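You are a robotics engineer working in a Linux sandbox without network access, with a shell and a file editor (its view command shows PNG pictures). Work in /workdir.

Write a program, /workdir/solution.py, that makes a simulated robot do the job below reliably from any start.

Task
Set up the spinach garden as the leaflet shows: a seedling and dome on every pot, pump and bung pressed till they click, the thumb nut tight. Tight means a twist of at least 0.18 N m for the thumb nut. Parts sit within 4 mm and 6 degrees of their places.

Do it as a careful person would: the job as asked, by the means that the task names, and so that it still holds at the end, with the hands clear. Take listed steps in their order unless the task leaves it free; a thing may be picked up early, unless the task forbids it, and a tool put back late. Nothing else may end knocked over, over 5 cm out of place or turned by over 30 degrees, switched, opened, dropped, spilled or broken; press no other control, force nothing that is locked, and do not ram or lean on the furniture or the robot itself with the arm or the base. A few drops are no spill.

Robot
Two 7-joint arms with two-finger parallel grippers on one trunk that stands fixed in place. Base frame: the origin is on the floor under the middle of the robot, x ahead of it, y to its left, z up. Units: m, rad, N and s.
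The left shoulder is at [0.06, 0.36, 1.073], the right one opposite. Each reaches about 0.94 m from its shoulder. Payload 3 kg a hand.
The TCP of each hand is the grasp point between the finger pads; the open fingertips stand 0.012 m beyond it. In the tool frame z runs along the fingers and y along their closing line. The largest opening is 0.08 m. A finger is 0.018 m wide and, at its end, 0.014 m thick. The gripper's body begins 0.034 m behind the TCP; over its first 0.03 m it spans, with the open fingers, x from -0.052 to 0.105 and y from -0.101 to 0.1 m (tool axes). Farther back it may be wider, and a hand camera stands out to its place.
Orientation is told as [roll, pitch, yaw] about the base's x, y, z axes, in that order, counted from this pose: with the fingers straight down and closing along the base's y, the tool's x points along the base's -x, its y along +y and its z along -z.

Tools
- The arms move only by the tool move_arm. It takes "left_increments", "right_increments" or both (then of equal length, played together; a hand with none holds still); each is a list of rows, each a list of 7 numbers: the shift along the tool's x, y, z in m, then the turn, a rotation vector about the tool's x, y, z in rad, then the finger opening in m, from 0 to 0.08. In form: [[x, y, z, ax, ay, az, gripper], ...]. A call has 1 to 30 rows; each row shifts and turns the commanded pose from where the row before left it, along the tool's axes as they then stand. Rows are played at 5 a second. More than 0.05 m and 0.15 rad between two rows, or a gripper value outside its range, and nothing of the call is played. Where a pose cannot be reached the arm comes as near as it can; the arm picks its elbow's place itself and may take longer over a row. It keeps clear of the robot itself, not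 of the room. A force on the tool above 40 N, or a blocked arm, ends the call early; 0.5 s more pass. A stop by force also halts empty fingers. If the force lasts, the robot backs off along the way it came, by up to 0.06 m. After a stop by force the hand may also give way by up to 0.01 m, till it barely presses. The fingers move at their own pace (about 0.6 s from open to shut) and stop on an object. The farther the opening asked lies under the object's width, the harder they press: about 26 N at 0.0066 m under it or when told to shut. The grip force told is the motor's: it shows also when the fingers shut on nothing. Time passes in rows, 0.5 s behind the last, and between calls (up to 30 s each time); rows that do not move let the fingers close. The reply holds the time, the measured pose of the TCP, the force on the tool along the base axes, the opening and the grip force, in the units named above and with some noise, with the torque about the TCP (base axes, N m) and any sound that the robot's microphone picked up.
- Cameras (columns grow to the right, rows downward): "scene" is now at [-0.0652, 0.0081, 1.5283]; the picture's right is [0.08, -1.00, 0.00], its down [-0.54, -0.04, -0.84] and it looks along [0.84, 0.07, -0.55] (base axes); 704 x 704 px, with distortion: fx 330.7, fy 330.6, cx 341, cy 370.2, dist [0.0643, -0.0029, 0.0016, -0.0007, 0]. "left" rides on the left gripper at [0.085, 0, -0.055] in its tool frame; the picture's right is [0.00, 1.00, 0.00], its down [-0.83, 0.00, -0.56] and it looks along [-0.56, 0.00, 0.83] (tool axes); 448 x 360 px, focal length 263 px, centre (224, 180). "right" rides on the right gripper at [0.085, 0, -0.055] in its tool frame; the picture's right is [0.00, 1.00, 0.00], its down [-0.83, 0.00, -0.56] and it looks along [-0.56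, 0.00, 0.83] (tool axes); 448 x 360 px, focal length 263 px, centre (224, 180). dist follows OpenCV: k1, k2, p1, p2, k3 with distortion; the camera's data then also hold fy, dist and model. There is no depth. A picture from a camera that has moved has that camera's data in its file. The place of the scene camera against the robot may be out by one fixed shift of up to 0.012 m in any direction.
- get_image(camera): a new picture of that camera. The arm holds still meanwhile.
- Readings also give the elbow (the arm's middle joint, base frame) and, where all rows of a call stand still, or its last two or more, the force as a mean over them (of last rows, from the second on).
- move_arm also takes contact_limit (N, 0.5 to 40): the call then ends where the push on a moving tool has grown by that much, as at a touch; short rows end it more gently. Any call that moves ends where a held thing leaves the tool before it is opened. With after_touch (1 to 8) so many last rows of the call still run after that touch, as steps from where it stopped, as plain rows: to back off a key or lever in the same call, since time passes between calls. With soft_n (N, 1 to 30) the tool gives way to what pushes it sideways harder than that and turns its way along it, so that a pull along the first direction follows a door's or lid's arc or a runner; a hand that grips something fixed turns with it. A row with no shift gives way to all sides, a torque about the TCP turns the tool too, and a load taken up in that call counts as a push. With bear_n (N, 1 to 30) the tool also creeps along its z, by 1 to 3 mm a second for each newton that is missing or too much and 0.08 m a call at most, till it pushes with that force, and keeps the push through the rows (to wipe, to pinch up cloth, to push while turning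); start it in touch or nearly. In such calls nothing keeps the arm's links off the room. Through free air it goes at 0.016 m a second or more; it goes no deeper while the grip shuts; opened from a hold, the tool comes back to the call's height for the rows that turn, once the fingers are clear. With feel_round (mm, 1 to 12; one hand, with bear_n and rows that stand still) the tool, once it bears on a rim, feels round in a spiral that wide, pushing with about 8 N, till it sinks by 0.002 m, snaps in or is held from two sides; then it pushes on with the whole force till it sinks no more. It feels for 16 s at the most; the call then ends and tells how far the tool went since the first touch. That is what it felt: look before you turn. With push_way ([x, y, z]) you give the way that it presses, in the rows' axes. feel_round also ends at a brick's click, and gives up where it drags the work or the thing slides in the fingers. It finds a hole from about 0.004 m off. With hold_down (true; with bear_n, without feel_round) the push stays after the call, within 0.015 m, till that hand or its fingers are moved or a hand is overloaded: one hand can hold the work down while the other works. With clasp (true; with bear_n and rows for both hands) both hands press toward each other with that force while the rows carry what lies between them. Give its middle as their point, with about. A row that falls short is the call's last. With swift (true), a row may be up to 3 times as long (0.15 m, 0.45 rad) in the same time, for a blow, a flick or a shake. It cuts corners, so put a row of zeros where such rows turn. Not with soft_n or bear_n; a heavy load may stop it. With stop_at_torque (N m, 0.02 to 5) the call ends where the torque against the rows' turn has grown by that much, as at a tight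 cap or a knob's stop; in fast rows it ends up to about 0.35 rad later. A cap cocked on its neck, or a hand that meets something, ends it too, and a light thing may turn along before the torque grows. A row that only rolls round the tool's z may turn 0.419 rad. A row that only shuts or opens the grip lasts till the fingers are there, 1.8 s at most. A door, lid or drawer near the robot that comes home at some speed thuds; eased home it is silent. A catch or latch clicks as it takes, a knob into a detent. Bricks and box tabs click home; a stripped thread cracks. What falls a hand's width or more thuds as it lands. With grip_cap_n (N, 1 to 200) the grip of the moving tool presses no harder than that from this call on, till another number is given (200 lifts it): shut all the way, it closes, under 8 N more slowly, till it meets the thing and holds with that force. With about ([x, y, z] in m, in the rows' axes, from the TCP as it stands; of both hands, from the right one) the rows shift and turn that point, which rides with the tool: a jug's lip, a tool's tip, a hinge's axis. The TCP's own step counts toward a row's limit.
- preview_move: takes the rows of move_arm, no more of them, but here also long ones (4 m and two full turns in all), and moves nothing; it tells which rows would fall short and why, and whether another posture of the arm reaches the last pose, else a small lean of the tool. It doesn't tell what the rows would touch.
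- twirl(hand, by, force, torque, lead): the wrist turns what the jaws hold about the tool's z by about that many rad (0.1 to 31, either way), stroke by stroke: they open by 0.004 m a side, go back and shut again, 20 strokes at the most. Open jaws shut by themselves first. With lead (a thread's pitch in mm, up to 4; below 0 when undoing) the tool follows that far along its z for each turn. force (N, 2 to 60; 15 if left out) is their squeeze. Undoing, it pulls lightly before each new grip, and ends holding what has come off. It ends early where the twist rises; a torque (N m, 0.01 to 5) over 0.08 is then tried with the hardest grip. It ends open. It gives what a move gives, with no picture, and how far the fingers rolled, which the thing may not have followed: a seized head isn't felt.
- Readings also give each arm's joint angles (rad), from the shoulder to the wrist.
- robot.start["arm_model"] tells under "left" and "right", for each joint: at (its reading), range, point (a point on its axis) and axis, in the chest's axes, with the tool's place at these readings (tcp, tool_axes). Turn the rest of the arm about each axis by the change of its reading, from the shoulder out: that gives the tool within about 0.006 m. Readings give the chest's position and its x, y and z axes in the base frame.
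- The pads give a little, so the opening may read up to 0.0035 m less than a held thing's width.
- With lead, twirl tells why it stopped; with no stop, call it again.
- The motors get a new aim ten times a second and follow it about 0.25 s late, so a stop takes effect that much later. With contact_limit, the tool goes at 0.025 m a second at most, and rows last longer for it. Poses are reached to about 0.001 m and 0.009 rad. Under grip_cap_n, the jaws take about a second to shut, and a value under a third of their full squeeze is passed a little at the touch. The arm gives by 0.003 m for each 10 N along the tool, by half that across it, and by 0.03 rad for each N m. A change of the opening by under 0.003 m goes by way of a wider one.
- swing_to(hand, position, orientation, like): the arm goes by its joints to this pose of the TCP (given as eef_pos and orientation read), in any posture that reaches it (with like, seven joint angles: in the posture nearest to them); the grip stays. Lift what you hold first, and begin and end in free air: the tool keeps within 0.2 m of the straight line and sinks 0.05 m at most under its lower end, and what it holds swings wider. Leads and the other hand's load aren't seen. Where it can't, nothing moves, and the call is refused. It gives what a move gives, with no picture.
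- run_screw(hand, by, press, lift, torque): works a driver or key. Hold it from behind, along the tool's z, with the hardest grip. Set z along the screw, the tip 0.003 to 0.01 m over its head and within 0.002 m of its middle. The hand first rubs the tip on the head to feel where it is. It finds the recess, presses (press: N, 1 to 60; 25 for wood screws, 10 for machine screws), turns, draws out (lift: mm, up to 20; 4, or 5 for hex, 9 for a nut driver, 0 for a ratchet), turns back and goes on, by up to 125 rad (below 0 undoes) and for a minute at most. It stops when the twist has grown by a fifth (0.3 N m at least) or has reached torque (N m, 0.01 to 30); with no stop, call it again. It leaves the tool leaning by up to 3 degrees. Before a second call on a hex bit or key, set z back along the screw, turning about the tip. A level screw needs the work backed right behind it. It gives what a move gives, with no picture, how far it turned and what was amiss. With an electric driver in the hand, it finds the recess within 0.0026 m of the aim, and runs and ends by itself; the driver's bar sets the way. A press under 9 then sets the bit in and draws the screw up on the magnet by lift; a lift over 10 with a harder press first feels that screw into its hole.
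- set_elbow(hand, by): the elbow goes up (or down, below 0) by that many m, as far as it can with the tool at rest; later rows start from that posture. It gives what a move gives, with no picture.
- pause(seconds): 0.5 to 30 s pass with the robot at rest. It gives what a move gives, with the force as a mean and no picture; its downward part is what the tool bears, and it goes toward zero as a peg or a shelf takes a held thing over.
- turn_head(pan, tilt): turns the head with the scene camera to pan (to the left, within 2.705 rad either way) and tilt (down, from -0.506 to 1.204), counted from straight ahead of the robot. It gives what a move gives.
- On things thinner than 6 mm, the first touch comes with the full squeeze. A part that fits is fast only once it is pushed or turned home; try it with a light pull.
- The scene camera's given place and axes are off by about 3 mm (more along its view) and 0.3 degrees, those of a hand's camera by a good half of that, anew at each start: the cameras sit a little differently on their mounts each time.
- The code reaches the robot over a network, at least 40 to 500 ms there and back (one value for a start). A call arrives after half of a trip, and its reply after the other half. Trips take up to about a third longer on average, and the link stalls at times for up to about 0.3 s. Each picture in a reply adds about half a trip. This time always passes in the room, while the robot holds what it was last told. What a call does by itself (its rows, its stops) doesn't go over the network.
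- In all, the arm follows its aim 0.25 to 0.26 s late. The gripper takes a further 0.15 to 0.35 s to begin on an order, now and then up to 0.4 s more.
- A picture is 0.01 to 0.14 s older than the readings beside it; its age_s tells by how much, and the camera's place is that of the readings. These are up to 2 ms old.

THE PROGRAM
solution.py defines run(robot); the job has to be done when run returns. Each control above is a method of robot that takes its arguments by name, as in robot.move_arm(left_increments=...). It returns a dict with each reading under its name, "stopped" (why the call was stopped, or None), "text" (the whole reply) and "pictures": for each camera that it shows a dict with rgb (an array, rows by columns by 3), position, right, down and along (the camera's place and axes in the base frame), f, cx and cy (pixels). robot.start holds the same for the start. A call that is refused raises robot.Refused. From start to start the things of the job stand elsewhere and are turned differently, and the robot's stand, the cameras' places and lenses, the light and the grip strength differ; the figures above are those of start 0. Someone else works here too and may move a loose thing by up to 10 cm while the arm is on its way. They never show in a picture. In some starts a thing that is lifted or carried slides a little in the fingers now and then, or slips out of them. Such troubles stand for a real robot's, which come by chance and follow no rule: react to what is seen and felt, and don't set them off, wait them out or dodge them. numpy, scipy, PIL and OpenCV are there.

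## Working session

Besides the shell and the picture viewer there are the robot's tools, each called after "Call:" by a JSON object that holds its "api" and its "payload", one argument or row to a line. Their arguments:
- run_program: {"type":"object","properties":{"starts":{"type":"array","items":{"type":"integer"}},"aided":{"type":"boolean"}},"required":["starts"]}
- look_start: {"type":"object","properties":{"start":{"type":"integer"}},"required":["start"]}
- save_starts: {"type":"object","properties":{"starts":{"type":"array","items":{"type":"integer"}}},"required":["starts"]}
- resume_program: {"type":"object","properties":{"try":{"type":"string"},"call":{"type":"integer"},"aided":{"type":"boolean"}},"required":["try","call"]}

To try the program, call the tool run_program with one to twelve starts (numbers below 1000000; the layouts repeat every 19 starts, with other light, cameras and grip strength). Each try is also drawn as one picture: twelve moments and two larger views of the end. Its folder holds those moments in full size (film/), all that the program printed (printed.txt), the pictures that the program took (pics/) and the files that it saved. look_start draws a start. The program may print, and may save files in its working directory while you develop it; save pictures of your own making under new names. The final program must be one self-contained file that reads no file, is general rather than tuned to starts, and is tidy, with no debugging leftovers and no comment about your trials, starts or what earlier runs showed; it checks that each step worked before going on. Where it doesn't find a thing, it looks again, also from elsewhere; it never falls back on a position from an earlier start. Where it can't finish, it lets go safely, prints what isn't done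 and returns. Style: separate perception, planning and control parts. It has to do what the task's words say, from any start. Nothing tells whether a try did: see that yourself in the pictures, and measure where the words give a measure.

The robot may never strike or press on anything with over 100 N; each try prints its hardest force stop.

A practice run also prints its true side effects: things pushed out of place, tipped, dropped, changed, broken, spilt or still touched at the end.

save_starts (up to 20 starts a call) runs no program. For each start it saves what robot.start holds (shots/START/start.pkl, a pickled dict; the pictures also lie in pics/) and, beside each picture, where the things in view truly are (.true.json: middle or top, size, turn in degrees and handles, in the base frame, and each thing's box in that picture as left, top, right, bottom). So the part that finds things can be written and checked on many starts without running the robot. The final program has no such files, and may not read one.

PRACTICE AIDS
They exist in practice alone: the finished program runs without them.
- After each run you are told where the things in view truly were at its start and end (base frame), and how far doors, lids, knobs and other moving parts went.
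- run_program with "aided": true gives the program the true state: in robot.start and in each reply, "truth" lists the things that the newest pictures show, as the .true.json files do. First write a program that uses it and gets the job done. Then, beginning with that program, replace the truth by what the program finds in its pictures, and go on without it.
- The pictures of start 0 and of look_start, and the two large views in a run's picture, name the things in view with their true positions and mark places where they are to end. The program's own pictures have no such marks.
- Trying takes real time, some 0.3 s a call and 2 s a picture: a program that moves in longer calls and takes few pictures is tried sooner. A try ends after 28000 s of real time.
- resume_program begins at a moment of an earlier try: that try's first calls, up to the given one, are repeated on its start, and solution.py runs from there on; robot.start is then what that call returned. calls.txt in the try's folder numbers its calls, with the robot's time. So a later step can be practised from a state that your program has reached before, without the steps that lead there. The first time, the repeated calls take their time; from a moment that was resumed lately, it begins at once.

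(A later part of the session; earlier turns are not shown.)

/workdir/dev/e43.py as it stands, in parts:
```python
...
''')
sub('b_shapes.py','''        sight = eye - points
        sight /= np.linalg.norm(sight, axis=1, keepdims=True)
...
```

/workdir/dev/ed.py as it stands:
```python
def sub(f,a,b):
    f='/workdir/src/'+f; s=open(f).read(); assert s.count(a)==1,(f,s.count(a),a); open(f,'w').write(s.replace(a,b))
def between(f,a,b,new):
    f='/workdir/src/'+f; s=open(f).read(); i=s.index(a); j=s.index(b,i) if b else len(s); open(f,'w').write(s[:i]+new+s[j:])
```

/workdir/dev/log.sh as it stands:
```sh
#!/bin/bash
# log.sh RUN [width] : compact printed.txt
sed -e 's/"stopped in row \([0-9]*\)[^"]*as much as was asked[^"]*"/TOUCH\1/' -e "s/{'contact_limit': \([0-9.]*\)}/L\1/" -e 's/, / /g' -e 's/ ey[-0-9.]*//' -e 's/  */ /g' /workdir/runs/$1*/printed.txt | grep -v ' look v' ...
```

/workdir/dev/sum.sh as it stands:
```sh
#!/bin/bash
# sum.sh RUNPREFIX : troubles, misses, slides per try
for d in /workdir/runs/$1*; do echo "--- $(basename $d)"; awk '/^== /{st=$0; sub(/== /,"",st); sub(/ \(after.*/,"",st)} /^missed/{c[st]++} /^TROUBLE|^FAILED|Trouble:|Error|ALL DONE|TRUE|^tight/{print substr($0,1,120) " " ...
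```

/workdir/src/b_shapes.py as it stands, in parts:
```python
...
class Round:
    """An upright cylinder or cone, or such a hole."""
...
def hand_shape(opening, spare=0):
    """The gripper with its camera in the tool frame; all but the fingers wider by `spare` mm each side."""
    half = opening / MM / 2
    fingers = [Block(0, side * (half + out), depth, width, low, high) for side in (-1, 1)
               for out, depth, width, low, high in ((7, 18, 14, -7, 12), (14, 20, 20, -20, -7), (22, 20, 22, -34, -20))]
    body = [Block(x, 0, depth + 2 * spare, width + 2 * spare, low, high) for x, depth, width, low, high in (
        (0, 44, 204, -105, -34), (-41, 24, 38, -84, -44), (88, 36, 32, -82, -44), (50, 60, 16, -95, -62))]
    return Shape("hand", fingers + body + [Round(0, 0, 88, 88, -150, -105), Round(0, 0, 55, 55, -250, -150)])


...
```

View /workdir/tmp/a.png

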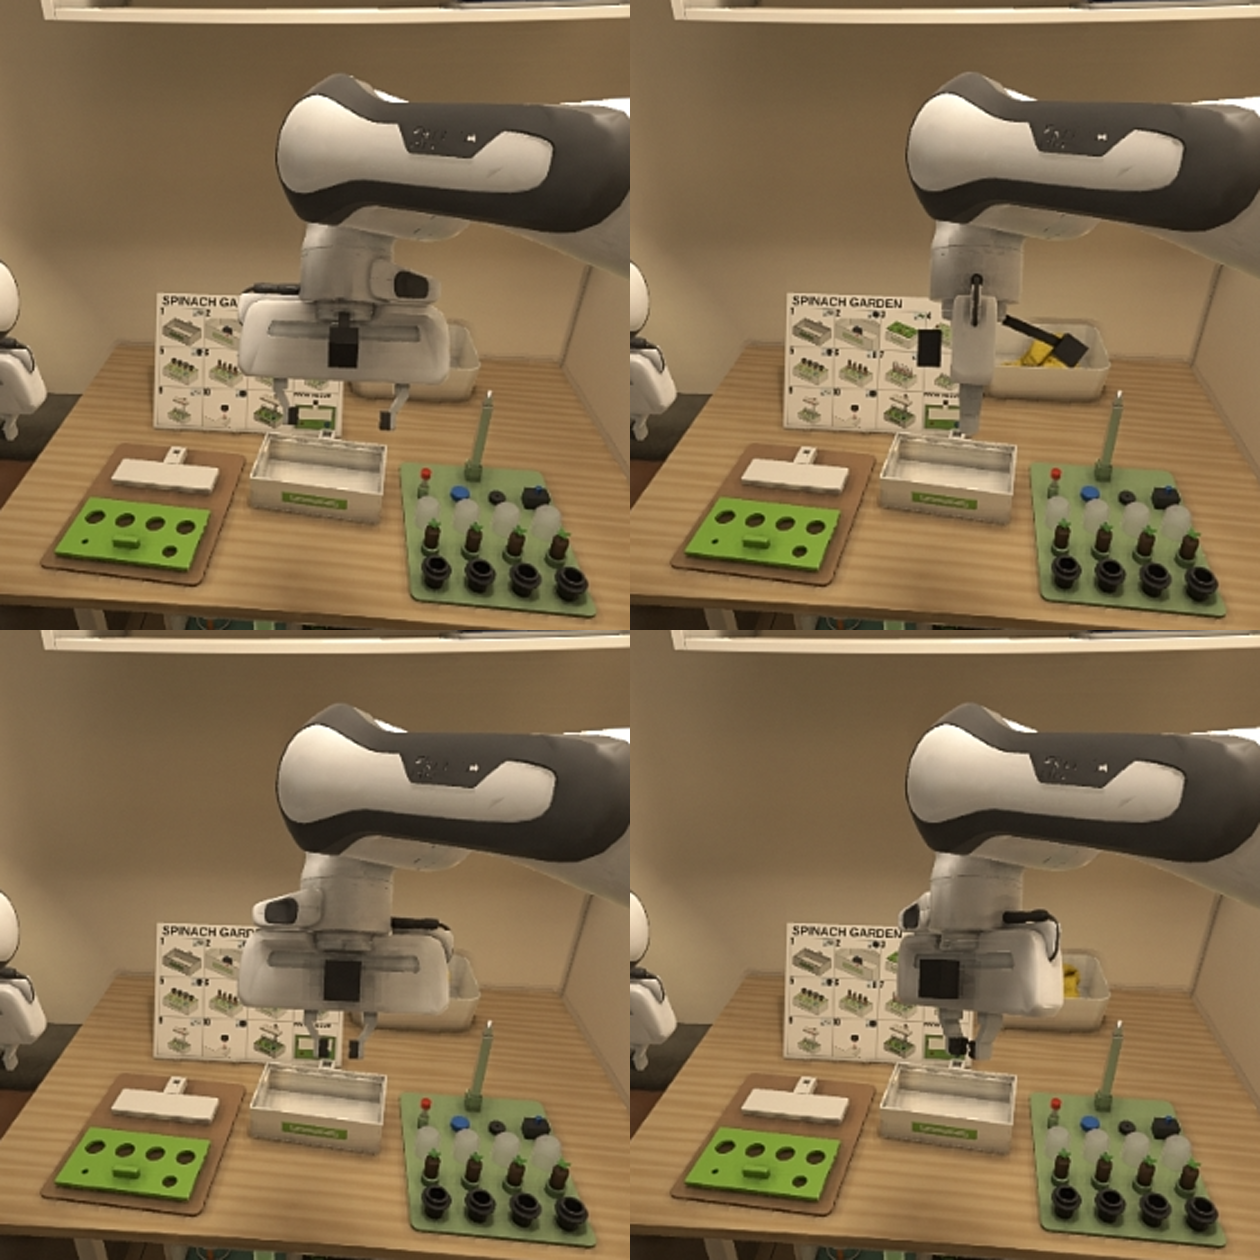

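```bash
cd /workdir/dev; cat > e45.py <<'E'
from ed import *
sub('b_shapes.py',"(0, 44, 204, -105, -34)","(0, 44, 204, -150, -34)")
sub('b_shapes.py',"[Round(0, 0, 88, 88, -150, -105), Round(0, 0, 55, 55, -250, -150)]","[Round(0, 0, 46, 46, -150, -100), Round(0, 0, 55, 55, -250, -150)]")
E
python3 e45.py; python3 t8.py 2>/dev/null; (V=1 timeout 550 python3 t14.py 1 57 > ../tmp/c1.txt &  V=1 timeout 550 python3 t14.py 2 57 > ../tmp/c2.txt; wait); sort -k2,2 ../tmp/c1.txt ../tmp/c2.txt | cut -c1-170
```

```text
0 [(0.82, 0.85), (0.84, 1.0), (1.0, 1.0)] []
1 [(0.85, 0.93), (0.87, 1.0), (1.0, 1.0)] []
2 [(0.75, 0.84), (0.86, 0.97), (0.99, 0.93)] []
3 [(0.9, 0.93), (0.81, 1.0), (1.0, 1.0)] []
4 [(0.89, 0.94), (0.9, 1.0), (1.0, 1.0)] []
5 [(0.89, 0.95), (0.85, 1.0), (0.94, 0.93)] []
6 [(0.89, 0.88), (0.89, 1.0), (1.0, 0.95)] []
7 [(0.8, 0.83), (0.84, 1.0), (1.0, 0.9)] []
8 [(0.68, 0.77), (0.89, 1.0), (1.0, 1.0)] []
9 [(0.92, 0.91), (0.88, 0.96), (0.95, 0.76)] []
10 [(0.91, 0.68), (0.85, 0.92), (0.95, 0.96)] []
11 [(0.8, 0.99), (0.8, 1.0), (0.95, 1.0)] []
12 [(0.91, 0.88), (0.9, 1.0), (1.0, 0.99)] []
13 [(0.85, 1.0), (0.89, 1.0), (0.94, 0.96)] []
14 [(0.81, 0.72), (0.86, 1.0), (1.0, 0.99)] []
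15 [(0.73, 0.89), (0.91, 0.97), (1.0, 1.0)] []
16 [(0.93, 0.88), (0.84, 0.98), (0.99, 0.63)] []
17 [(0.85, 0.94), (0.85, 0.99), (0.98, 1.0)] []
18 [(0.92, 1.0), (0.87, 1.0), (1.0, 1.0)] []
0 bung down [ 96. -42.  10.] -1.7 blocked-tank g[ 2.9 -0.2]z13 75mm 1s
11 bung lying [ 176. -148.   25.] -2.6 noroom g[3.7 0. ]z13 1s
12 bung lying [-14. -66.  91.] 2.8 noroom g[2.8 0.6]z18 0s
13 bung lying [ 47. -31.  91.] 1.9 noroom g[1.9 0.8]z18 1s
14 bung lying [-14. -72.  91.] 0.3 noroom g[0.3 0.6]z18 0s
18 bung lying [ 38. -93.  91.] -2.7 noroom g[ 0.4 -0.2]z18 1s
4 bung lying [ 125. -116.   17.] -0.1 loop g[ 3.  -0.2]z18 s[ 1.2 -0.3]t1.6 g[-2.   0.6]z18 s[2.4 0.4]t1.6 g[2.4 0.6]z13 s[2.4 0.6]t1.6 g[2.4 0.6]z13 s[2.4 0.6]t1.6 1s
9 bung lying [147. -77.  17.] -0.4 graze g[2.8 0.3]z13 2mm 0s
0 dome 4 lying [ 108. -360.   27.] -2.5 ok1 g[3.8 0.6]z36 s[ 1.2 -0.7]t0.0 g[2.7 0. ]z40 0s
10 dome 3 lying [ 132. -298.   27.] -1.8 ok1 g[-1.8  0.3]z24 s[1.6 0.3]t1.6 g[1.6 0.8]z36 0s
12 dome 2 lying [ 129. -118.   19.] -1.4 ok0 g[-1.4  0.8]z36 0s
13 dome 1 lying [ 145. -150.   27.] -2.0 blocked-tank g[-2.   0.6]z36 13mm 0s
13 dome 4 lying [ 103. -278.   27.] 0.4 ok1 g[ 3.6 -0.4]z24 s[1.6 0.8]t0.0 g[0. 0.]z40 0s
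14 dome 2 down [ 138. -233.   33.] 2.2 ok1 g[1.6 0.8]z24 s[ 0.8 -0.6]t1.6 g[0.8 0.8]z36 0s
15 dome 4 lying [ 107. -404.   27.] -3.0 ok1 g[3.2 0. ]z36 s[1.6 0. ]t1.6 g[1.6 0.8]z36 0s
16 dome 4 lying [ 122. -248.   27.] 3.1 ok1 g[-0.  -0.2]z24 s[-1.2 -0.3]t1.6 g[2.  0.8]z36 0s
17 dome 2 lying [ 149. -103.   19.] 0.9 blocked-tank g[0.9 0. ]z36 16mm 0s
17 dome 3 lying [  92. -306.   27.] 1.5 ok0 g[1.5 0.8]z36 0s
2 dome 1 lying [  74. -209.   27.] -0.2 ok2 g[ 2.9 -0.2]z24 s[ 2.7 -0.3]t1.6 g[-0.4  0.8]z36 s[-1.2 -0.6]t0.0 g[0.4 0. ]z40 1s
2 dome 3 lying [ 118. -207.   27.] 0.8 ok1 g[0.8 0. ]z12 s[1.6 0. ]t1.6 g[1.6 0.8]z36 0s
3 dome 1 lying [104. -97.  19.] 1.1 blocked-tank g[1.1 0. ]z36 51mm 0s
4 dome 1 down [203. -80.  25.] -1.2 noroom g[ 0.6 -0.4]z24 1s
4 dome 3 lying [  85. -313.   27.] 2.3 ok1 g[2.3 0.6]z24 s[ 1.6 -0.7]t0.0 g[3.1 0. ]z40 0s
4 dome 4 lying [ 122. -400.   27.] -2.2 ok1 g[ 1.  -0.4]z12 s[1.6 0.8]t0.0 g[0. 0.]z40 0s
5 dome 1 lying [132. -40.  19.] 0.8 blocked-tank g[0.8 0. ]z24 43mm 0s
5 dome 2 down [175. -45.  25.] 0.6 noroom g[2.6 0.3]z24 0s
5 dome 3 lying [  97. -184.   27.] -1.0 ok1 g[-1.   0.6]z36 s[-0.8 -0.7]t0.0 g[0.8 0. ]z40 0s
6 dome 1 lying [  95. -143.   27.] -0.8 ok1 g[-0.8  0.6]z36 s[-0.8 -0.7]t0.0 g[0.6 0. ]z40 0s
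7 dome 2 down [  71. -289.   33.] 0.1 ok1 g[2.  0.8]z24 s[ 0.8 -0.6]t1.6 g[0.8 0.8]z36 0s
7 dome 3 lying [ 194. -216.   27.] 1.1 ok1 g[1.1 0. ]z24 s[1.6 0. ]t1.6 g[1.6 0.8]z36 0s
8 dome 2 lying [ 116. -184.   27.] -2.6 blocked-tank g[0.6 0.3]z12 6mm 0s
8 dome 4 lying [  97. -368.   27.] 0.5 ok1 g[0.5 0.3]z36 s[1.6 0.3]t1.6 g[1.6 0.8]z36 0s
0 level stick lying [186. -28.   7.] 2.7 blocked-tank g[2.7 0.3]z62 33mm 0s
1 level stick lying [ 92. 106.   7.] -1.8 blocked-tank g[ 1.3 -0.2]z25 58mm 0s
13 level stick lying [105. -59.   7.] 0.6 blocked-tank g[3.8 0. ]z62 40mm 0s
17 level stick lying [40. 81. 81.] -2.1 noroom g[ 1.  -0.2]z62 1s
18 level stick lying [ 174. -137.    7.] -3.1 blocked-parts g[3.2 0. ]z62 4mm 0s
18 level stick lying [146.  -7.   7.] 1.7 unreachable 0s
18 level stick lying [174.  -9.   7.] -2.5 blocked-tank g[ 0.7 -0.4]z25 53mm 0s
6 level stick lying [ 69. -16.  82.] -1.5 noroom g[-1.5  0.8]z62 0s
thumb nut {'blocked-parts': 1, 'ok1': 2}
thumb nut {'blocked-tank': 2, 'ok0': 1}
0 post lying [129. -28.   9.] 1.7 ok1 g[-1.5  0.6]z15 s[1.6 0.4]t1.6 g[-1.6  0.8]z168 1s
1 post lying [  86. -183.   17.] 2.6 ok1 g[2.6 0.6]z15 s[-1.6  0.6]t1.6 g[-1.6  0.8]z168 0s
11 post lying [ 143. -200.   17.] 1.6 ok1 g[1.6 0.6]z15 s[-1.6  0.6]t1.6 g[-1.6  0.8]z168 0s
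16 post lying [ 117. -260.   17.] -2.9 ok1 g[3.4 0.3]z50 s[-1.6  0.3]t1.6 g[-1.6  0.8]z168 0s
17 post lying [ 194. -118.   17.] 3.1 ok1 g[3.1 0.3]z130 s[-1.6  0.3]t1.6 g[-1.6  0.8]z168 0s
9 post lying [ 168. -241.   17.] -2.4 ok1 g[ 0.7 -0.4]z95 s[ 1.6 -0.5]t1.6 g[-1.6  0.8]z168 0s
0 pot 3 lying [ -5. -35.  94.] -2.2 noroom g[0.9 0. ]z19 1s
1 pot 3 lying [ -56. -223.   28.] 2.2 blocked-tank g[2.2 0.6]z8 13mm 0s
10 pot 3 lying [ -32. -259.   28.] 2.3 blocked-tank g[2.3 0. ]z19 6mm 0s
11 pot 2 lying [ -58. -256.   27.] -2.4 blocked-tank g[0.7 0. ]z19 7mm 0s
11 pot 2 lying [ 2. 16. 94.] -1.2 noroom g[2.  0.3]z19 1s
11 pot 3 lying [  -8. -107.   94.] 2.8 noroom g[2.8 0. ]z19 1s
13 pot 1 lying [-62.  52.  94.] -1.2 noroom g[-1.2  0. ]z19 0s
13 pot 2 lying [  -9. -174.   28.] 2.0 blocked-tank g[2. 0.]z19 6mm 0s
13 pot 2 lying [ -38. -236.   28.] -1.4 blocked-tank g[-1.4  0. ]z19 6mm 0s
13 pot 4 lying [ -19. -268.   28.] 0.6 blocked-tank g[0.6 0. ]z19 6mm 0s
14 pot 1 lying [ 5. 15. 94.] 2.1 noroom g[2.1 0. ]z19 0s
15 pot 4 lying [ -25. -246.   28.] 2.8 noroom g[2.8 0. ]z19 1s
17 pot 1 lying [-9. 65. 94.] 1.1 noroom g[1.1 0. ]z19 1s
17 pot 2 lying [ -48. -218.   28.] -1.8 blocked-tank g[1.4 0.3]z19 4mm 0s
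17 pot 3 lying [ -83. -250.   27.] 2.4 noroom g[2.4 0. ]z19 1s
18 pot 1 lying [-11. -48.  94.] 2.5 noroom g[-0.6 -0.5]z8 1s
18 pot 4 lying [ -58. -385.   28.] 2.6 blocked-tank g[2.6 0. ]z19 6mm 0s
3 pot 1 lying [  -6. -161.   28.] -2.8 blocked-tank g[3.5 0. ]z19 35mm 0s
3 pot 3 lying [ -45. -214.   28.] -1.7 blocked-tank g[1.4 0. ]z19 6mm 0s
4 pot 3 lying [ 17. -63.  94.] -3.1 noroom g[3.2 0. ]z19 1s
6 pot 2 lying [ -36. -271.   28.] 1.5 blocked-tank g[ 1.5 -0.2]z19 12mm 0s
6 pot 4 lying [ -14. -279.   28.] 2.5 blocked-tank g[2.5 0.6]z8 24mm 0s
6 pot 4 lying [ -81. -202.   20.] 1.4 noroom g[1.4 0.6]z8 1s
7 pot 1 down [  -2. -160.   30.] -0.1 noroom g[1.8 0. ]z19 1s
7 pot 1 lying [ 1. 31. 94.] 1.2 noroom g[1.2 0. ]z19 0s
7 pot 3 down [ -23. -192.   30.] -0.8 noroom g[ 1.2 -0.4]z8 0s
8 pot 2 lying [-16.  55.  94.] -2.1 noroom g[1. 0.]z19 1s
9 pot 1 lying [103. -71.  20.] 1.1 blocked-tank g[1.1 0. ]z19 62mm 0s
9 pot 2 lying [ -4. -35.  94.] -0.6 noroom g[-0.6  0. ]z19 0s
9 pot 4 lying [ -31. -417.   27.] -1.4 blocked-tank g[1.7 0.3]z19 12mm 0s
1 pump lying [ 27. -62.  22.] 2.7 blocked-tank g[2.7 0.6]z24 31mm 0s
15 pump lying [ 147. -167.   28.] -2.2 blocked-parts g[0.9 0. ]z24 48mm 0s
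15 pump lying [146. -77.  20.] 0.2 blocked-tank g[3.3 0. ]z24 10mm 0s
17 pump lying [ -4. -12.  22.] 2.9 graze g[2.9 0.3]z15 2mm 0s
17 pump lying [ 136. -202.   28.] 0.4 blocked-parts g[0.4 0. ]z15 4mm 0s
18 pump lying [ 28. -38.  22.] 2.7 blocked-tank g[2.7 0.6]z24 22mm 0s
4 pump lying [183. -93.  20.] 2.6 ok3 g[2.6 0.3]z24 s[2.7 0.3]t1.6 g[2.7 0.6]z24 s[ 0.8 -0.6]t0.0 g[ 0.8 -0.4]z44 s[ 0.8 -0.4]t0.0 g[2.4 0. ]z44 1s
8 pump lying [ 26. -53.  22.] -2.1 blocked-tank g[1. 0.]z15 40mm 0s
0 seedling 2 lying [ 130. -128.   12.] 2.5 blocked-tank g[2.5 0. ]z44 13mm 0s
10 seedling 3 lying [  -7. -226.   20.] 3.0 ok2 g[-0.2  0.3]z14 s[-1.2  0. ]t1.6 g[2.  0.8]z44 s[ 1.6 -0.8]t0.0 g[3.1 0. ]z56 2s
12 seedling 1 lying [ 133. -126.   12.] 0.7 blocked-tank g[0.7 0. ]z44 23mm 0s
12 seedling 2 lying [ 56. -19.  86.] 1.4 ok2 g[1.4 0.3]z44 s[2.  0.3]t1.6 g[2.  0.8]z44 s[ 1.6 -0.8]t0.0 g[3.1 0. ]z56 0s
12 seedling 4 lying [  22. -359.   20.] -3.0 ok2 g[3.3 0. ]z44 s[2. 0.]t1.6 g[2.  0.8]z44 s[ 2.4 -0.8]t0.0 g[-2.  0.]z56 0s
13 seedling 2 lying [   6. -224.   20.] 2.5 noroom g[-0.6  0.6]z44 1s
15 seedling 1 lying [ 67. -32.  86.] 2.0 noroom g[2.  0.6]z14 1s
15 seedling 2 lying [111. -58.  12.] 0.6 blocked-tank g[3.7 0. ]z44 37mm 0s
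15 seedling 4 lying [ -16. -198.   20.] -0.9 loop g[-0.9  0.6]z14 s[0.8 0.6]t1.6 g[0.8 0.8]z14 s[0.8 0.8]t1.6 g[0.8 0.8]z14 s[0.8 0.8]t1.6 g[0.8 0.8]z14 s[0.8 0.8]t1.6 1s
16 seedling 1 lying [187. -79.  12.] -1.8 noroom g[-1.8  0.6]z14 1s
16 seedling 3 lying [  -5. -176.   20.] 1.9 loop g[ 1.9 -0.2]z30 s[-0.8 -0.2]t1.6 g[-0.8  0.8]z14 s[0.8 0.8]t1.6 g[0.8 0.8]z14 s[0.8 0.8]t1.6 g[0.8 0.8]z14 s[0.8 0.8]t1.6
17 seedling 3 lying [  51. -294.   20.] 1.8 blocked-parts g[1.8 0. ]z30 9mm 0s
18 seedling 3 lying [ -47. -246.   20.] -1.4 ok1 g[-1.4  0.8]z44 s[ 1.6 -0.8]t0.0 g[3.1 0. ]z56 0s
2 seedling 3 lying [   9. -225.   20.] 1.6 ok3 g[1.6 0. ]z30 s[0.8 0. ]t1.6 g[0.8 0.8]z14 s[2.  0.8]t1.6 g[2.  0.8]z44 s[ 1.6 -0.8]t0.0 g[3.1 0. ]z56 1s
3 seedling 4 lying [  37. -353.   20.] -0.0 ok2 g[-0.  0.]z44 s[2. 0.]t1.6 g[2.  0.8]z44 s[ 2.4 -0.8]t0.0 g[-2.  0.]z56 0s
5 seedling 2 lying [  -1. -300.   20.] 2.6 noroom g[2.6 0. ]z30 1s
5 seedling 3 lying [ 169. -111.   12.] -0.7 graze g[2.4 0.3]z14 2mm 0s
5 seedling 4 lying [  16. -119.   86.] 2.8 blocked-deck g[-0.3 -0.4]z14 4mm 0s
6 seedling 2 lying [61. 10. 86.] -2.0 noroom g[-2.   0.8]z14 1s
7 seedling 4 lying [ -15. -210.   20.] -0.7 loop g[-0.7  0.6]z14 s[0.8 0.6]t1.6 g[0.8 0.8]z14 s[0.8 0.8]t1.6 g[0.8 0.8]z14 s[0.8 0.8]t1.6 g[0.8 0.8]z14 s[0.8 0.8]t1.6 1s
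8 seedling 1 lying [ 40. 158.  20.] 1.7 blocked-tank g[-1.4  0.6]z44 40mm 0s
8 seedling 1 lying [105. -53.  12.] 1.9 blocked-tank g[-1.2  0.8]z14 47mm 0s
8 seedling 4 lying [ -20. -295.   20.] 0.4 ok2 g[0.4 0.6]z44 s[2.  0.6]t1.6 g[2.  0.8]z44 s[ 2.4 -0.8]t0.0 g[3.3 0. ]z56 0s
9 seedling 1 lying [  29. -142.   20.] -0.4 blocked-tank g[-0.4  0.3]z44 62mm 0s
level stick {'blocked-parts': 1, 'blocked-tank': 3}
level stick {'blocked-tank': 1, 'noroom': 2, 'unreachable': 1}
13 thumb nut lying [  74. -255.   22.] -2.0 blocked-parts g[-2.   0.6]z10 9mm 0s
15 thumb nut lying [ 177. -383.   22.] -2.4 ok0 g[3.9 0.8]z15 0s
2 thumb nut down [133. -49.   8.] 1.6 blocked-tank g[2.9 0. ]z10 57mm 1s
2 thumb nut lying [ 113. -255.   22.] 1.2 ok1 g[1.2 0. ]z15 s[2. 0.]t1.6 g[2.  0.8]z15 0s
2 thumb nut lying [ 194. -338.   22.] 0.7 ok1 g[0.7 0. ]z15 s[2. 0.]t1.6 g[2.  0.8]z15 0s
9 thumb nut lying [138. -62.  14.] -1.7 blocked-tank g[-1.7  0.8]z15 184mm 0s
seedling {'blocked-deck': 1, 'blocked-tank': 3, 'graze': 1, 'loop': 2, 'noroom': 2, 'ok1': 1, 'ok2': 2}
pump {'blocked-parts': 1, 'blocked-tank': 2, 'graze': 1}
pump {'blocked-parts': 1, 'blocked-tank': 2, 'ok3': 1}
seedling {'blocked-parts': 1, 'blocked-tank': 3, 'loop': 1, 'noroom': 3, 'ok2': 3, 'ok3': 1}
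bung {'blocked-tank': 1, 'graze': 1, 'loop': 1, 'noroom': 1}
dome {'blocked-tank': 2, 'noroom': 2, 'ok0': 2, 'ok1': 6}
dome {'blocked-tank': 3, 'ok1': 8, 'ok2': 1}
pot {'blocked-tank': 10, 'noroom': 5}
pot {'blocked-tank': 4, 'noroom': 11}
bung {'noroom': 4}
post {'ok1': 3}
post {'ok1': 3}/workdir/src/d_planning.py:389: UserWarning: Gimbal lock detected. Setting third angle to zero since it is not possible to uniquely determine all angles.
  key=lambda place: abs(heading(place @ grip.inverse()) - how.yaw))
```

```bash
cd /workdir; for d in runs/0{24,25,26,27,30,33}*; do awk -v d=$(basename $d) '/^== /{st=$0; sub(/== /,"",st); sub(/ \(after.*/,"",st)} /left the tool|slipped out/{print d, st, substr($0,1,110)}' $d/printed.txt | head -3; done; ls -d runs/0{24,25,26,27,30,33}* | wc -l
```

```text
024_start2 pump   #15 t35.1 r 5  p[818.1, -390.7, 832.5] o[0.0, -0.004, 0.019] F[0.0, -0.6, 0.0] M[-0.02, 0.01, 0.0] w0.0/22.3
024_start2 pump     raise Trouble("it slipped out of the fingers")
024_start2 pump <run_path>.Trouble: it slipped out of the fingers
024_start3 deck     raise Trouble("it slipped out of the fingers")
024_start3 deck <run_path>.Trouble: it slipped out of the fingers
024_start3 deck   #31 t72.3 l 5  p[658.9, 347.6, 818.0] o[-0.002, -0.002, -1.48] F[-0.09, 0.34, 0.56] M[0.0, 0.02, -0.01] w0.0
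024_start6 deck   #31 t65.9 l 14  p[627.9, 163.5, 860.3] o[-0.005, -0.002, -1.667] F[-1.1, -2.7, 0.3] M[0.2, -0.1, 0.0] w0.2/2
024_start6 deck     raise Trouble("it slipped out of the fingers")
024_start6 deck <run_path>.Trouble: it slipped out of the fingers
025_start2 deck   #33 t74.0 l 13  p[617.5, 126.3, 857.7] o[0.005, 0.002, -1.559] F[0.3, -0.5, 1.2] M[0.11, -0.03, -0.01] w0.0/
025_start2 deck TROUBLE deck it slipped out of the fingers
026_start8 pot 4 TROUBLE pot 4 it slipped out of the fingers
027_start100 deck   #31 t71.9 l 14  p[624.2, 180.7, 858.3] o[0.004, -0.002, -1.578] F[-1.1, -1.1, 0.9] M[0.11, -0.02, 0.01] w0.1
027_start100 deck TROUBLE deck it slipped out of the fingers
027_start100 seedling 1   #423 t889.1 r 17  p[630.5, -149.3, 901.9] o[0.002, 0.003, 1.524] F[-0.7, 2.7, -0.2] M[-0.11, 0.01, 0.02] w6.
033_start108 pump   #16 t32.0 r 23  p[822.2, -377.4, 806.7] o[0.0, 0.0, 0.009] F[0.5, 0.8, 0.0] M[-0.01, -0.01, -0.02] w0.1/30.2
033_start108 pump TROUBLE pump it slipped out of the fingers
033_start108 review pump it slipped out of the fingers #16; tight 0.0 0.28 #374; ALL DONE #387
033_start110 pump TROUBLE pump it slipped out of the fingers
033_start110 review pump it slipped out of the fingers #15; tight 0.0 0.26 #366; ALL DONE #381
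033_start111 pump   #16 t35.8 r 22  p[810.0, -174.0, 868.5] o[0.0, 0.002, -0.038] F[-0.1, 2.2, 0.0] M[-0.16, -0.03, 0.02] w0.0/3
033_start111 pump TROUBLE pump it slipped out of the fingers
033_start111 pump pump it slipped out of the fingers #16; pump the right arm did not get where it was sent (out of reach) #46; p
033_start112 dome 4   #237 t433.1 r 16  p[676.4, -81.0, 904.1] o[0.0, 0.007, 1.611] F[1.1, 0.7, 1.2] M[-0.03, -0.01, -0.03] w27.9/
033_start112 dome 4 TROUBLE dome 4 it slipped out of the fingers
28
```

```bash
cd /workdir; dev/sum.sh 033 | cut -c1-200; dev/sum.sh 030 | cut -c1-200;  dev/sum.sh 027 | cut -c1-200 | head -40
```

```text
--- 033_start106
tight 0.0 0.27 #356
ALL DONE #371
tight 0.0 0.27 #356; ALL DONE #371 #371
misses: deck x1;  hunts:  calls #371
--- 033_start107
tight 0.0 0.27 #387
ALL DONE #400
tight 0.0 0.27 #387; ALL DONE #400 #400
misses: thumb nut x1; deck x1; lamp x3; post x3;  hunts:  calls #400
--- 033_start108
TROUBLE pump it slipped out of the fingers #16
seedling 4 0.3     slid [ 0.3 -0.7 -0.9] 0.011 0.7 0.29 #185
lamp 0.33     slid [ 1.3 -0.2 -2.1] 0.041 0.6 0.37 #276
tight 0.0 0.28 #374
ALL DONE #387
pump it slipped out of the fingers #16; tight 0.0 0.28 #374; ALL DONE #387 #387
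misses: lamp x3;  hunts:  calls #387
--- 033_start109
deck 0.14     slid [-0.1  0.7 -6.4] 0.004 0.86 0.07 #33
deck 0.42     slid [-0.   0.6 -0.1] 0.027 0.85 0.24 #41
pot 1 0.22     slid [-0.2  2.  -0.8] 0.028 0.71 0.59 #92
seedling 2 0.3     slid [ 0.2  0.3 -1.8] 0.007 0.68 0.32 #164
tight 0.0 0.24 #388
ALL DONE #401
tight 0.0 0.24 #388; ALL DONE #401 #401
misses: level stick x1; deck x1; lamp x3; post x1;  hunts:  calls #401
--- 033_start110
TROUBLE pump it slipped out of the fingers #15
tight 0.0 0.26 #366
ALL DONE #381
pump it slipped out of the fingers #15; tight 0.0 0.26 #366; ALL DONE #381 #381
misses: deck x1;  hunts:  calls #381
--- 033_start111
TROUBLE pump it slipped out of the fingers #16
TROUBLE pump the right arm did not get where it was sent (out of reach) #46
TROUBLE pump the right arm did not get where it was sent (out of reach) #48
TROUBLE pump the right arm did not get where it was sent (out of reach) #66
TROUBLE pump the right arm did not get where it was sent (out of reach) #68
TROUBLE pump the right arm did not get where it was sent (out of reach) #87
TROUBLE pump the right arm did not get where it was sent (out of reach) #89
TROUBLE pump the right arm did not get where it was sent (out of reach) #108
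FAILED ~~~~^^^^^^^^^^^^^^^^^^^^^^^^^ #108
<run_path>.Trouble: the right arm did not get where it was sent (out of reach) #108
misses:  hunts: pump x173;  calls #114
--- 033_start112
bung 0.33     slid [ 0.  -0.1  0.5] 0.017 0.8 0.59 #69
dome 2 0.54     slid [-0.  -0.2 -0.4] 0.004 0.84 0.82 #210
TROUBLE dome 4 it slipped out of the fingers #237
TROUBLE dome 4 the right arm did not get where it was sent (stopped in row 20 (right hand): the arm was blocked (forearm #252
TROUBLE dome 4 the right arm did not get where it was sent (stopped in row 2 (right hand): the arm was blocked; the comm #253
TROUBLE dome 4 the right arm did not get where it was sent (stopped in row 3 (right hand): the arm was blocked; the comm #255
TROUBLE dome 4 the right arm did not get where it was sent (stopped in row 3 (right hand): the arm was blocked (forearm  #257
TROUBLE dome 4 the right arm did not get where it was sent (stopped in row 2 (right hand): the arm was blocked; the comm #258
TROUBLE dome 4 the right arm did not get where it was sent (stopped in row 3 (right hand): the arm was blocked; the comm #260
TROUBLE dome 4 the right arm did not get where it was sent (stopped in row 2 (right hand): the arm was blocked; the comm #261
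FAILED elf.aim.at_height(height), step=step) #261
<run_path>.Trouble: the right arm did not get where it was sent (stopped in row 2 (right hand): the arm was blocked; the #261
misses: level stick x1;  hunts: dome 4 x4;  calls #269
--- 033_start113
tight 0.0 0.26 #358
ALL DONE #371
tight 0.0 0.26 #358; ALL DONE #371 #371
misses: thumb nut x1; lamp x1;  hunts:  calls #371
--- 030_start104
dome 2 0.37     slid [ 0.   0.4 -0.5] 0.003 0.86 0.8 #212
tight 0.0 0.29 #366
ALL DONE #376
tight 0.0 0.29 #366; ALL DONE #376 #376
misses: level stick x1; thumb nut x1; deck x1; lamp x1;  hunts:  calls #376
--- 030_start105
tight 0.0 0.24 #379
ALL DONE #389
tight 0.0 0.24 #379; ALL DONE #389 #389
misses: level stick x1; deck x1;  hunts:  calls #389
--- 027_start100
TROUBLE deck it slipped out of the fingers #31
bung 0.22     slid [ 0.1 -0.1  0.1] 0.014 0.78 0.67 #80
TROUBLE pot 4 it does not go in #201
TROUBLE review pot 3 #227
TROUBLE seedling 1 it does not go in #326
TROUBLE seedling 1 it does not go in #410
TROUBLE seedling 1 it slipped out of the fingers #423
TROUBLE seedling 1 it does not go in #507
TROUBLE seedling 1 it does not go in #591
TROUBLE seedling 1 it slipped out of the fingers #604
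seedling 1 0.16     slid [-0.  -0.8 -0.7] 0.004 0.86 0.38 #682
seedling 1 0.21     slid [-0.1 -1.5 -0.7] 0.026 0.86 0.43 #687
seedling 1 0.16     slid [-0.  -1.3 -0.7] 0.019 0.86 0.39 #692
TROUBLE seedling 1 it does not go in #692
seedling 1 0.33     slid [-0.1 -0.5 -1.3] 0.008 0.86 0.37 #771
seedling 1 0.33     slid [-0.  -0.6 -1.4] 0.01 0.87 0.43 #776
TROUBLE seedling 1 it does not go in #776
FAILED e 1524, in complete #776
<run_path>.Trouble: it does not go in #776
misses: pot 4 x14; seedling 1 x84; deck x1;  hunts: pot 3again x2; pot 4 x1; seedling 1 x3; deck x1;  calls #786
--- 027_start101
tight 0.0 0.26 #358
ALL DONE #368
misses: lamp x1;  hunts:  calls #368
--- 027_start102
tight 0.0 0.24 #358
ALL DONE #368
misses: thumb nut x2;  hunts:  calls #368
--- 027_start103
bung 0.45     slid [ 1.4  0.1 -0.5] 0.061 0.69 0.53 #67
tight 0.0 0.25 #384
ALL DONE #398
misses: lamp x4; post x3;  hunts:  calls #398
```

```bash
cd /workdir; for r in 033_start108 033_start110 033_start111; do dev/log.sh $r 330 | grep -B4 -A1 -m1 'TROUBLE pump'; done; dev/log.sh 033_start112 330 | grep -B4 -A1 -m1 'TROUBLE dome'; grep -h "left the tool" runs/0*/printed.txt | sed 's/.*ey[-0-9.]* //' | cut -c1-250 | head -20
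```

```text
 #13 t29.6 r 1 {'grip_cap_n': 200} p[822.4 -377.3 791.4] o[0.0 0.0 0.009] F[-0.21 -0.02 0.11] M[-0.03 -0.01 -0.02] w9.3/39.0 
 fit pump: [ 823.3 -377.3 747.6] y-0.0 t0.8 d[ 1.1 -0.1 0.2] m0.97 v0.57
 #15 t30.7 r 2 p[822.2 -377.4 806.5] o[0.0 0.0 0.009] F[0.7 0.3 -0.7] M[-0.04 0.02 0.0] w9.3/38.7 
 #16 t32.0 r 23 p[822.2 -377.4 806.7] o[0.0 0.0 0.009] F[0.5 0.8 0.0] M[-0.01 -0.01 -0.02] w0.1/30.2 ['stopped in row 1 (right hand): the held thing left the tool; the commanded pose is now the measured one']
TROUBLE pump it slipped out of the fingers
 #17 t33.4 r 3 p[821.7 -377.3 899.5] o[0.0 0.0 0.007] F[0.5 -0.9 -0.7] M[0.0 0.02 -0.01] w24.1/0.0 
 #12 t32.2 r 6 L3.0 p[808.5 -362.9 792.1] o[0.0 0.0 -0.008] F[-1.0 0.7 0.5] M[-0.05 0.01 -0.03] w24.2/0.0 
 #13 t33.5 r 1 {'grip_cap_n': 200} p[808.3 -362.8 791.8] o[0.0 0.0 -0.008] F[0.24 0.29 0.32] M[0.0 -0.02 -0.01] w9.2/44.1 
 fit pump: [ 808.6 -363.1 748.6] y-0.9 t0.5 d[0. 0.1 0.7] m0.90 v0.57
 #15 t35.1 r 2 p[808.5 -362.1 805.3] o[0.0 0.0 -0.008] F[-0.3 -0.3 -0.1] M[-0.02 0.01 0.04] w0.3/33.3 
TROUBLE pump it slipped out of the fingers
 #16 t36.5 r 3 p[808.8 -362.0 898.9] o[0.0 0.0 -0.008] F[0.8 -0.2 -0.8] M[0.01 0.01 0.01] w24.0/0.0 
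 #13 t31.4 r 1 {'grip_cap_n': 200} p[814.2 -386.9 791.6] o[0.001 0.002 -0.028] F[-0.12 0.04 0.27] M[0.02 0.03 0.0] w8.9/39.5 
 fit pump: [ 814. -386.7 748.3] y-2.0 t1.0 d[0.2 0. 0.6] m0.99 v0.56
 #15 t32.6 r 2 p[814.0 -387.0 806.1] o[0.001 0.003 -0.028] F[-0.5 0.3 -0.8] M[-0.01 0.02 -0.03] w8.9/39.4 
 #16 t35.8 r 22 p[810.0 -174.0 868.5] o[0.0 0.002 -0.038] F[-0.1 2.2 0.0] M[-0.16 -0.03 0.02] w0.0/30.0 ['stopped in row 11 (right hand): the held thing left the tool; the commanded pose is now the measured one']
TROUBLE pump it slipped out of the fingers
 #17 t37.1 r 1 p[811.1 -178.4 900.6] o[-0.002 0.0 -0.044] F[-0.9 -1.1 -0.1] M[-0.01 0.0 -0.02] w24.1/0.0 
 #234 t427.9 r 1 {'grip_cap_n': 10} p[762.1 -376.7 787.7] o[0.0 0.005 1.686] F[-0.03 0.03 0.05] M[0.0 0.0 0.0] w42.1/8.9 
 fit dome: [ 762. -377. 747.9] y6.4 t0.0 d[ 0. 0.1 -0.1] m0.72 v0.87
 #236 t429.2 r 2 p[762.5 -376.8 802.4] o[0.0 0.004 1.686] F[-0.5 -1.5 -0.1] M[-0.01 0.02 0.01] w42.1/8.6 
 #237 t433.1 r 16 p[676.4 -81.0 904.1] o[0.0 0.007 1.611] F[1.1 0.7 1.2] M[-0.03 -0.01 -0.03] w27.9/0.1 ['stopped in row 15 (right hand): the held thing left the tool; the commanded pose is now the measured one']
TROUBLE dome 4 it slipped out of the fingers
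 #238 t434.5 r 1 p[676.9 -83.3 934.6] o[0.0 0.005 1.608] F[0.2 -0.6 -0.2] M[-0.02 -0.03 -0.01] w57.9/0.1 
['stopped in row 5 (right hand): the held thing left the tool; the commanded pose is now the measured one']
['stopped in row 1 (left hand): the held thing left the tool; the commanded pose is now the measured one']
['stopped in row 9 (left hand): the held thing left the tool; the commanded pose is now the measured one']
['stopped in row 8 (left hand): the held thing left the tool; the commanded pose is now the measured one']
['stopped in row 8 (left hand): the held thing left the tool; the commanded pose is now the measured one']
['heard: thud', 'stopped in row 10 (right hand): the held thing left the tool; the commanded pose is now the measured one']
['heard: thud', 'stopped in row 9 (right hand): the held thing left the tool; the commanded pose is now the measured one']
['stopped in row 1 (right hand): the held thing left the tool; the commanded pose is now the measured one']
['stopped in row 11 (right hand): the held thing left the tool; the commanded pose is now the measured one']
['stopped in row 15 (right hand): the held thing left the tool; the commanded pose is now the measured one']
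```

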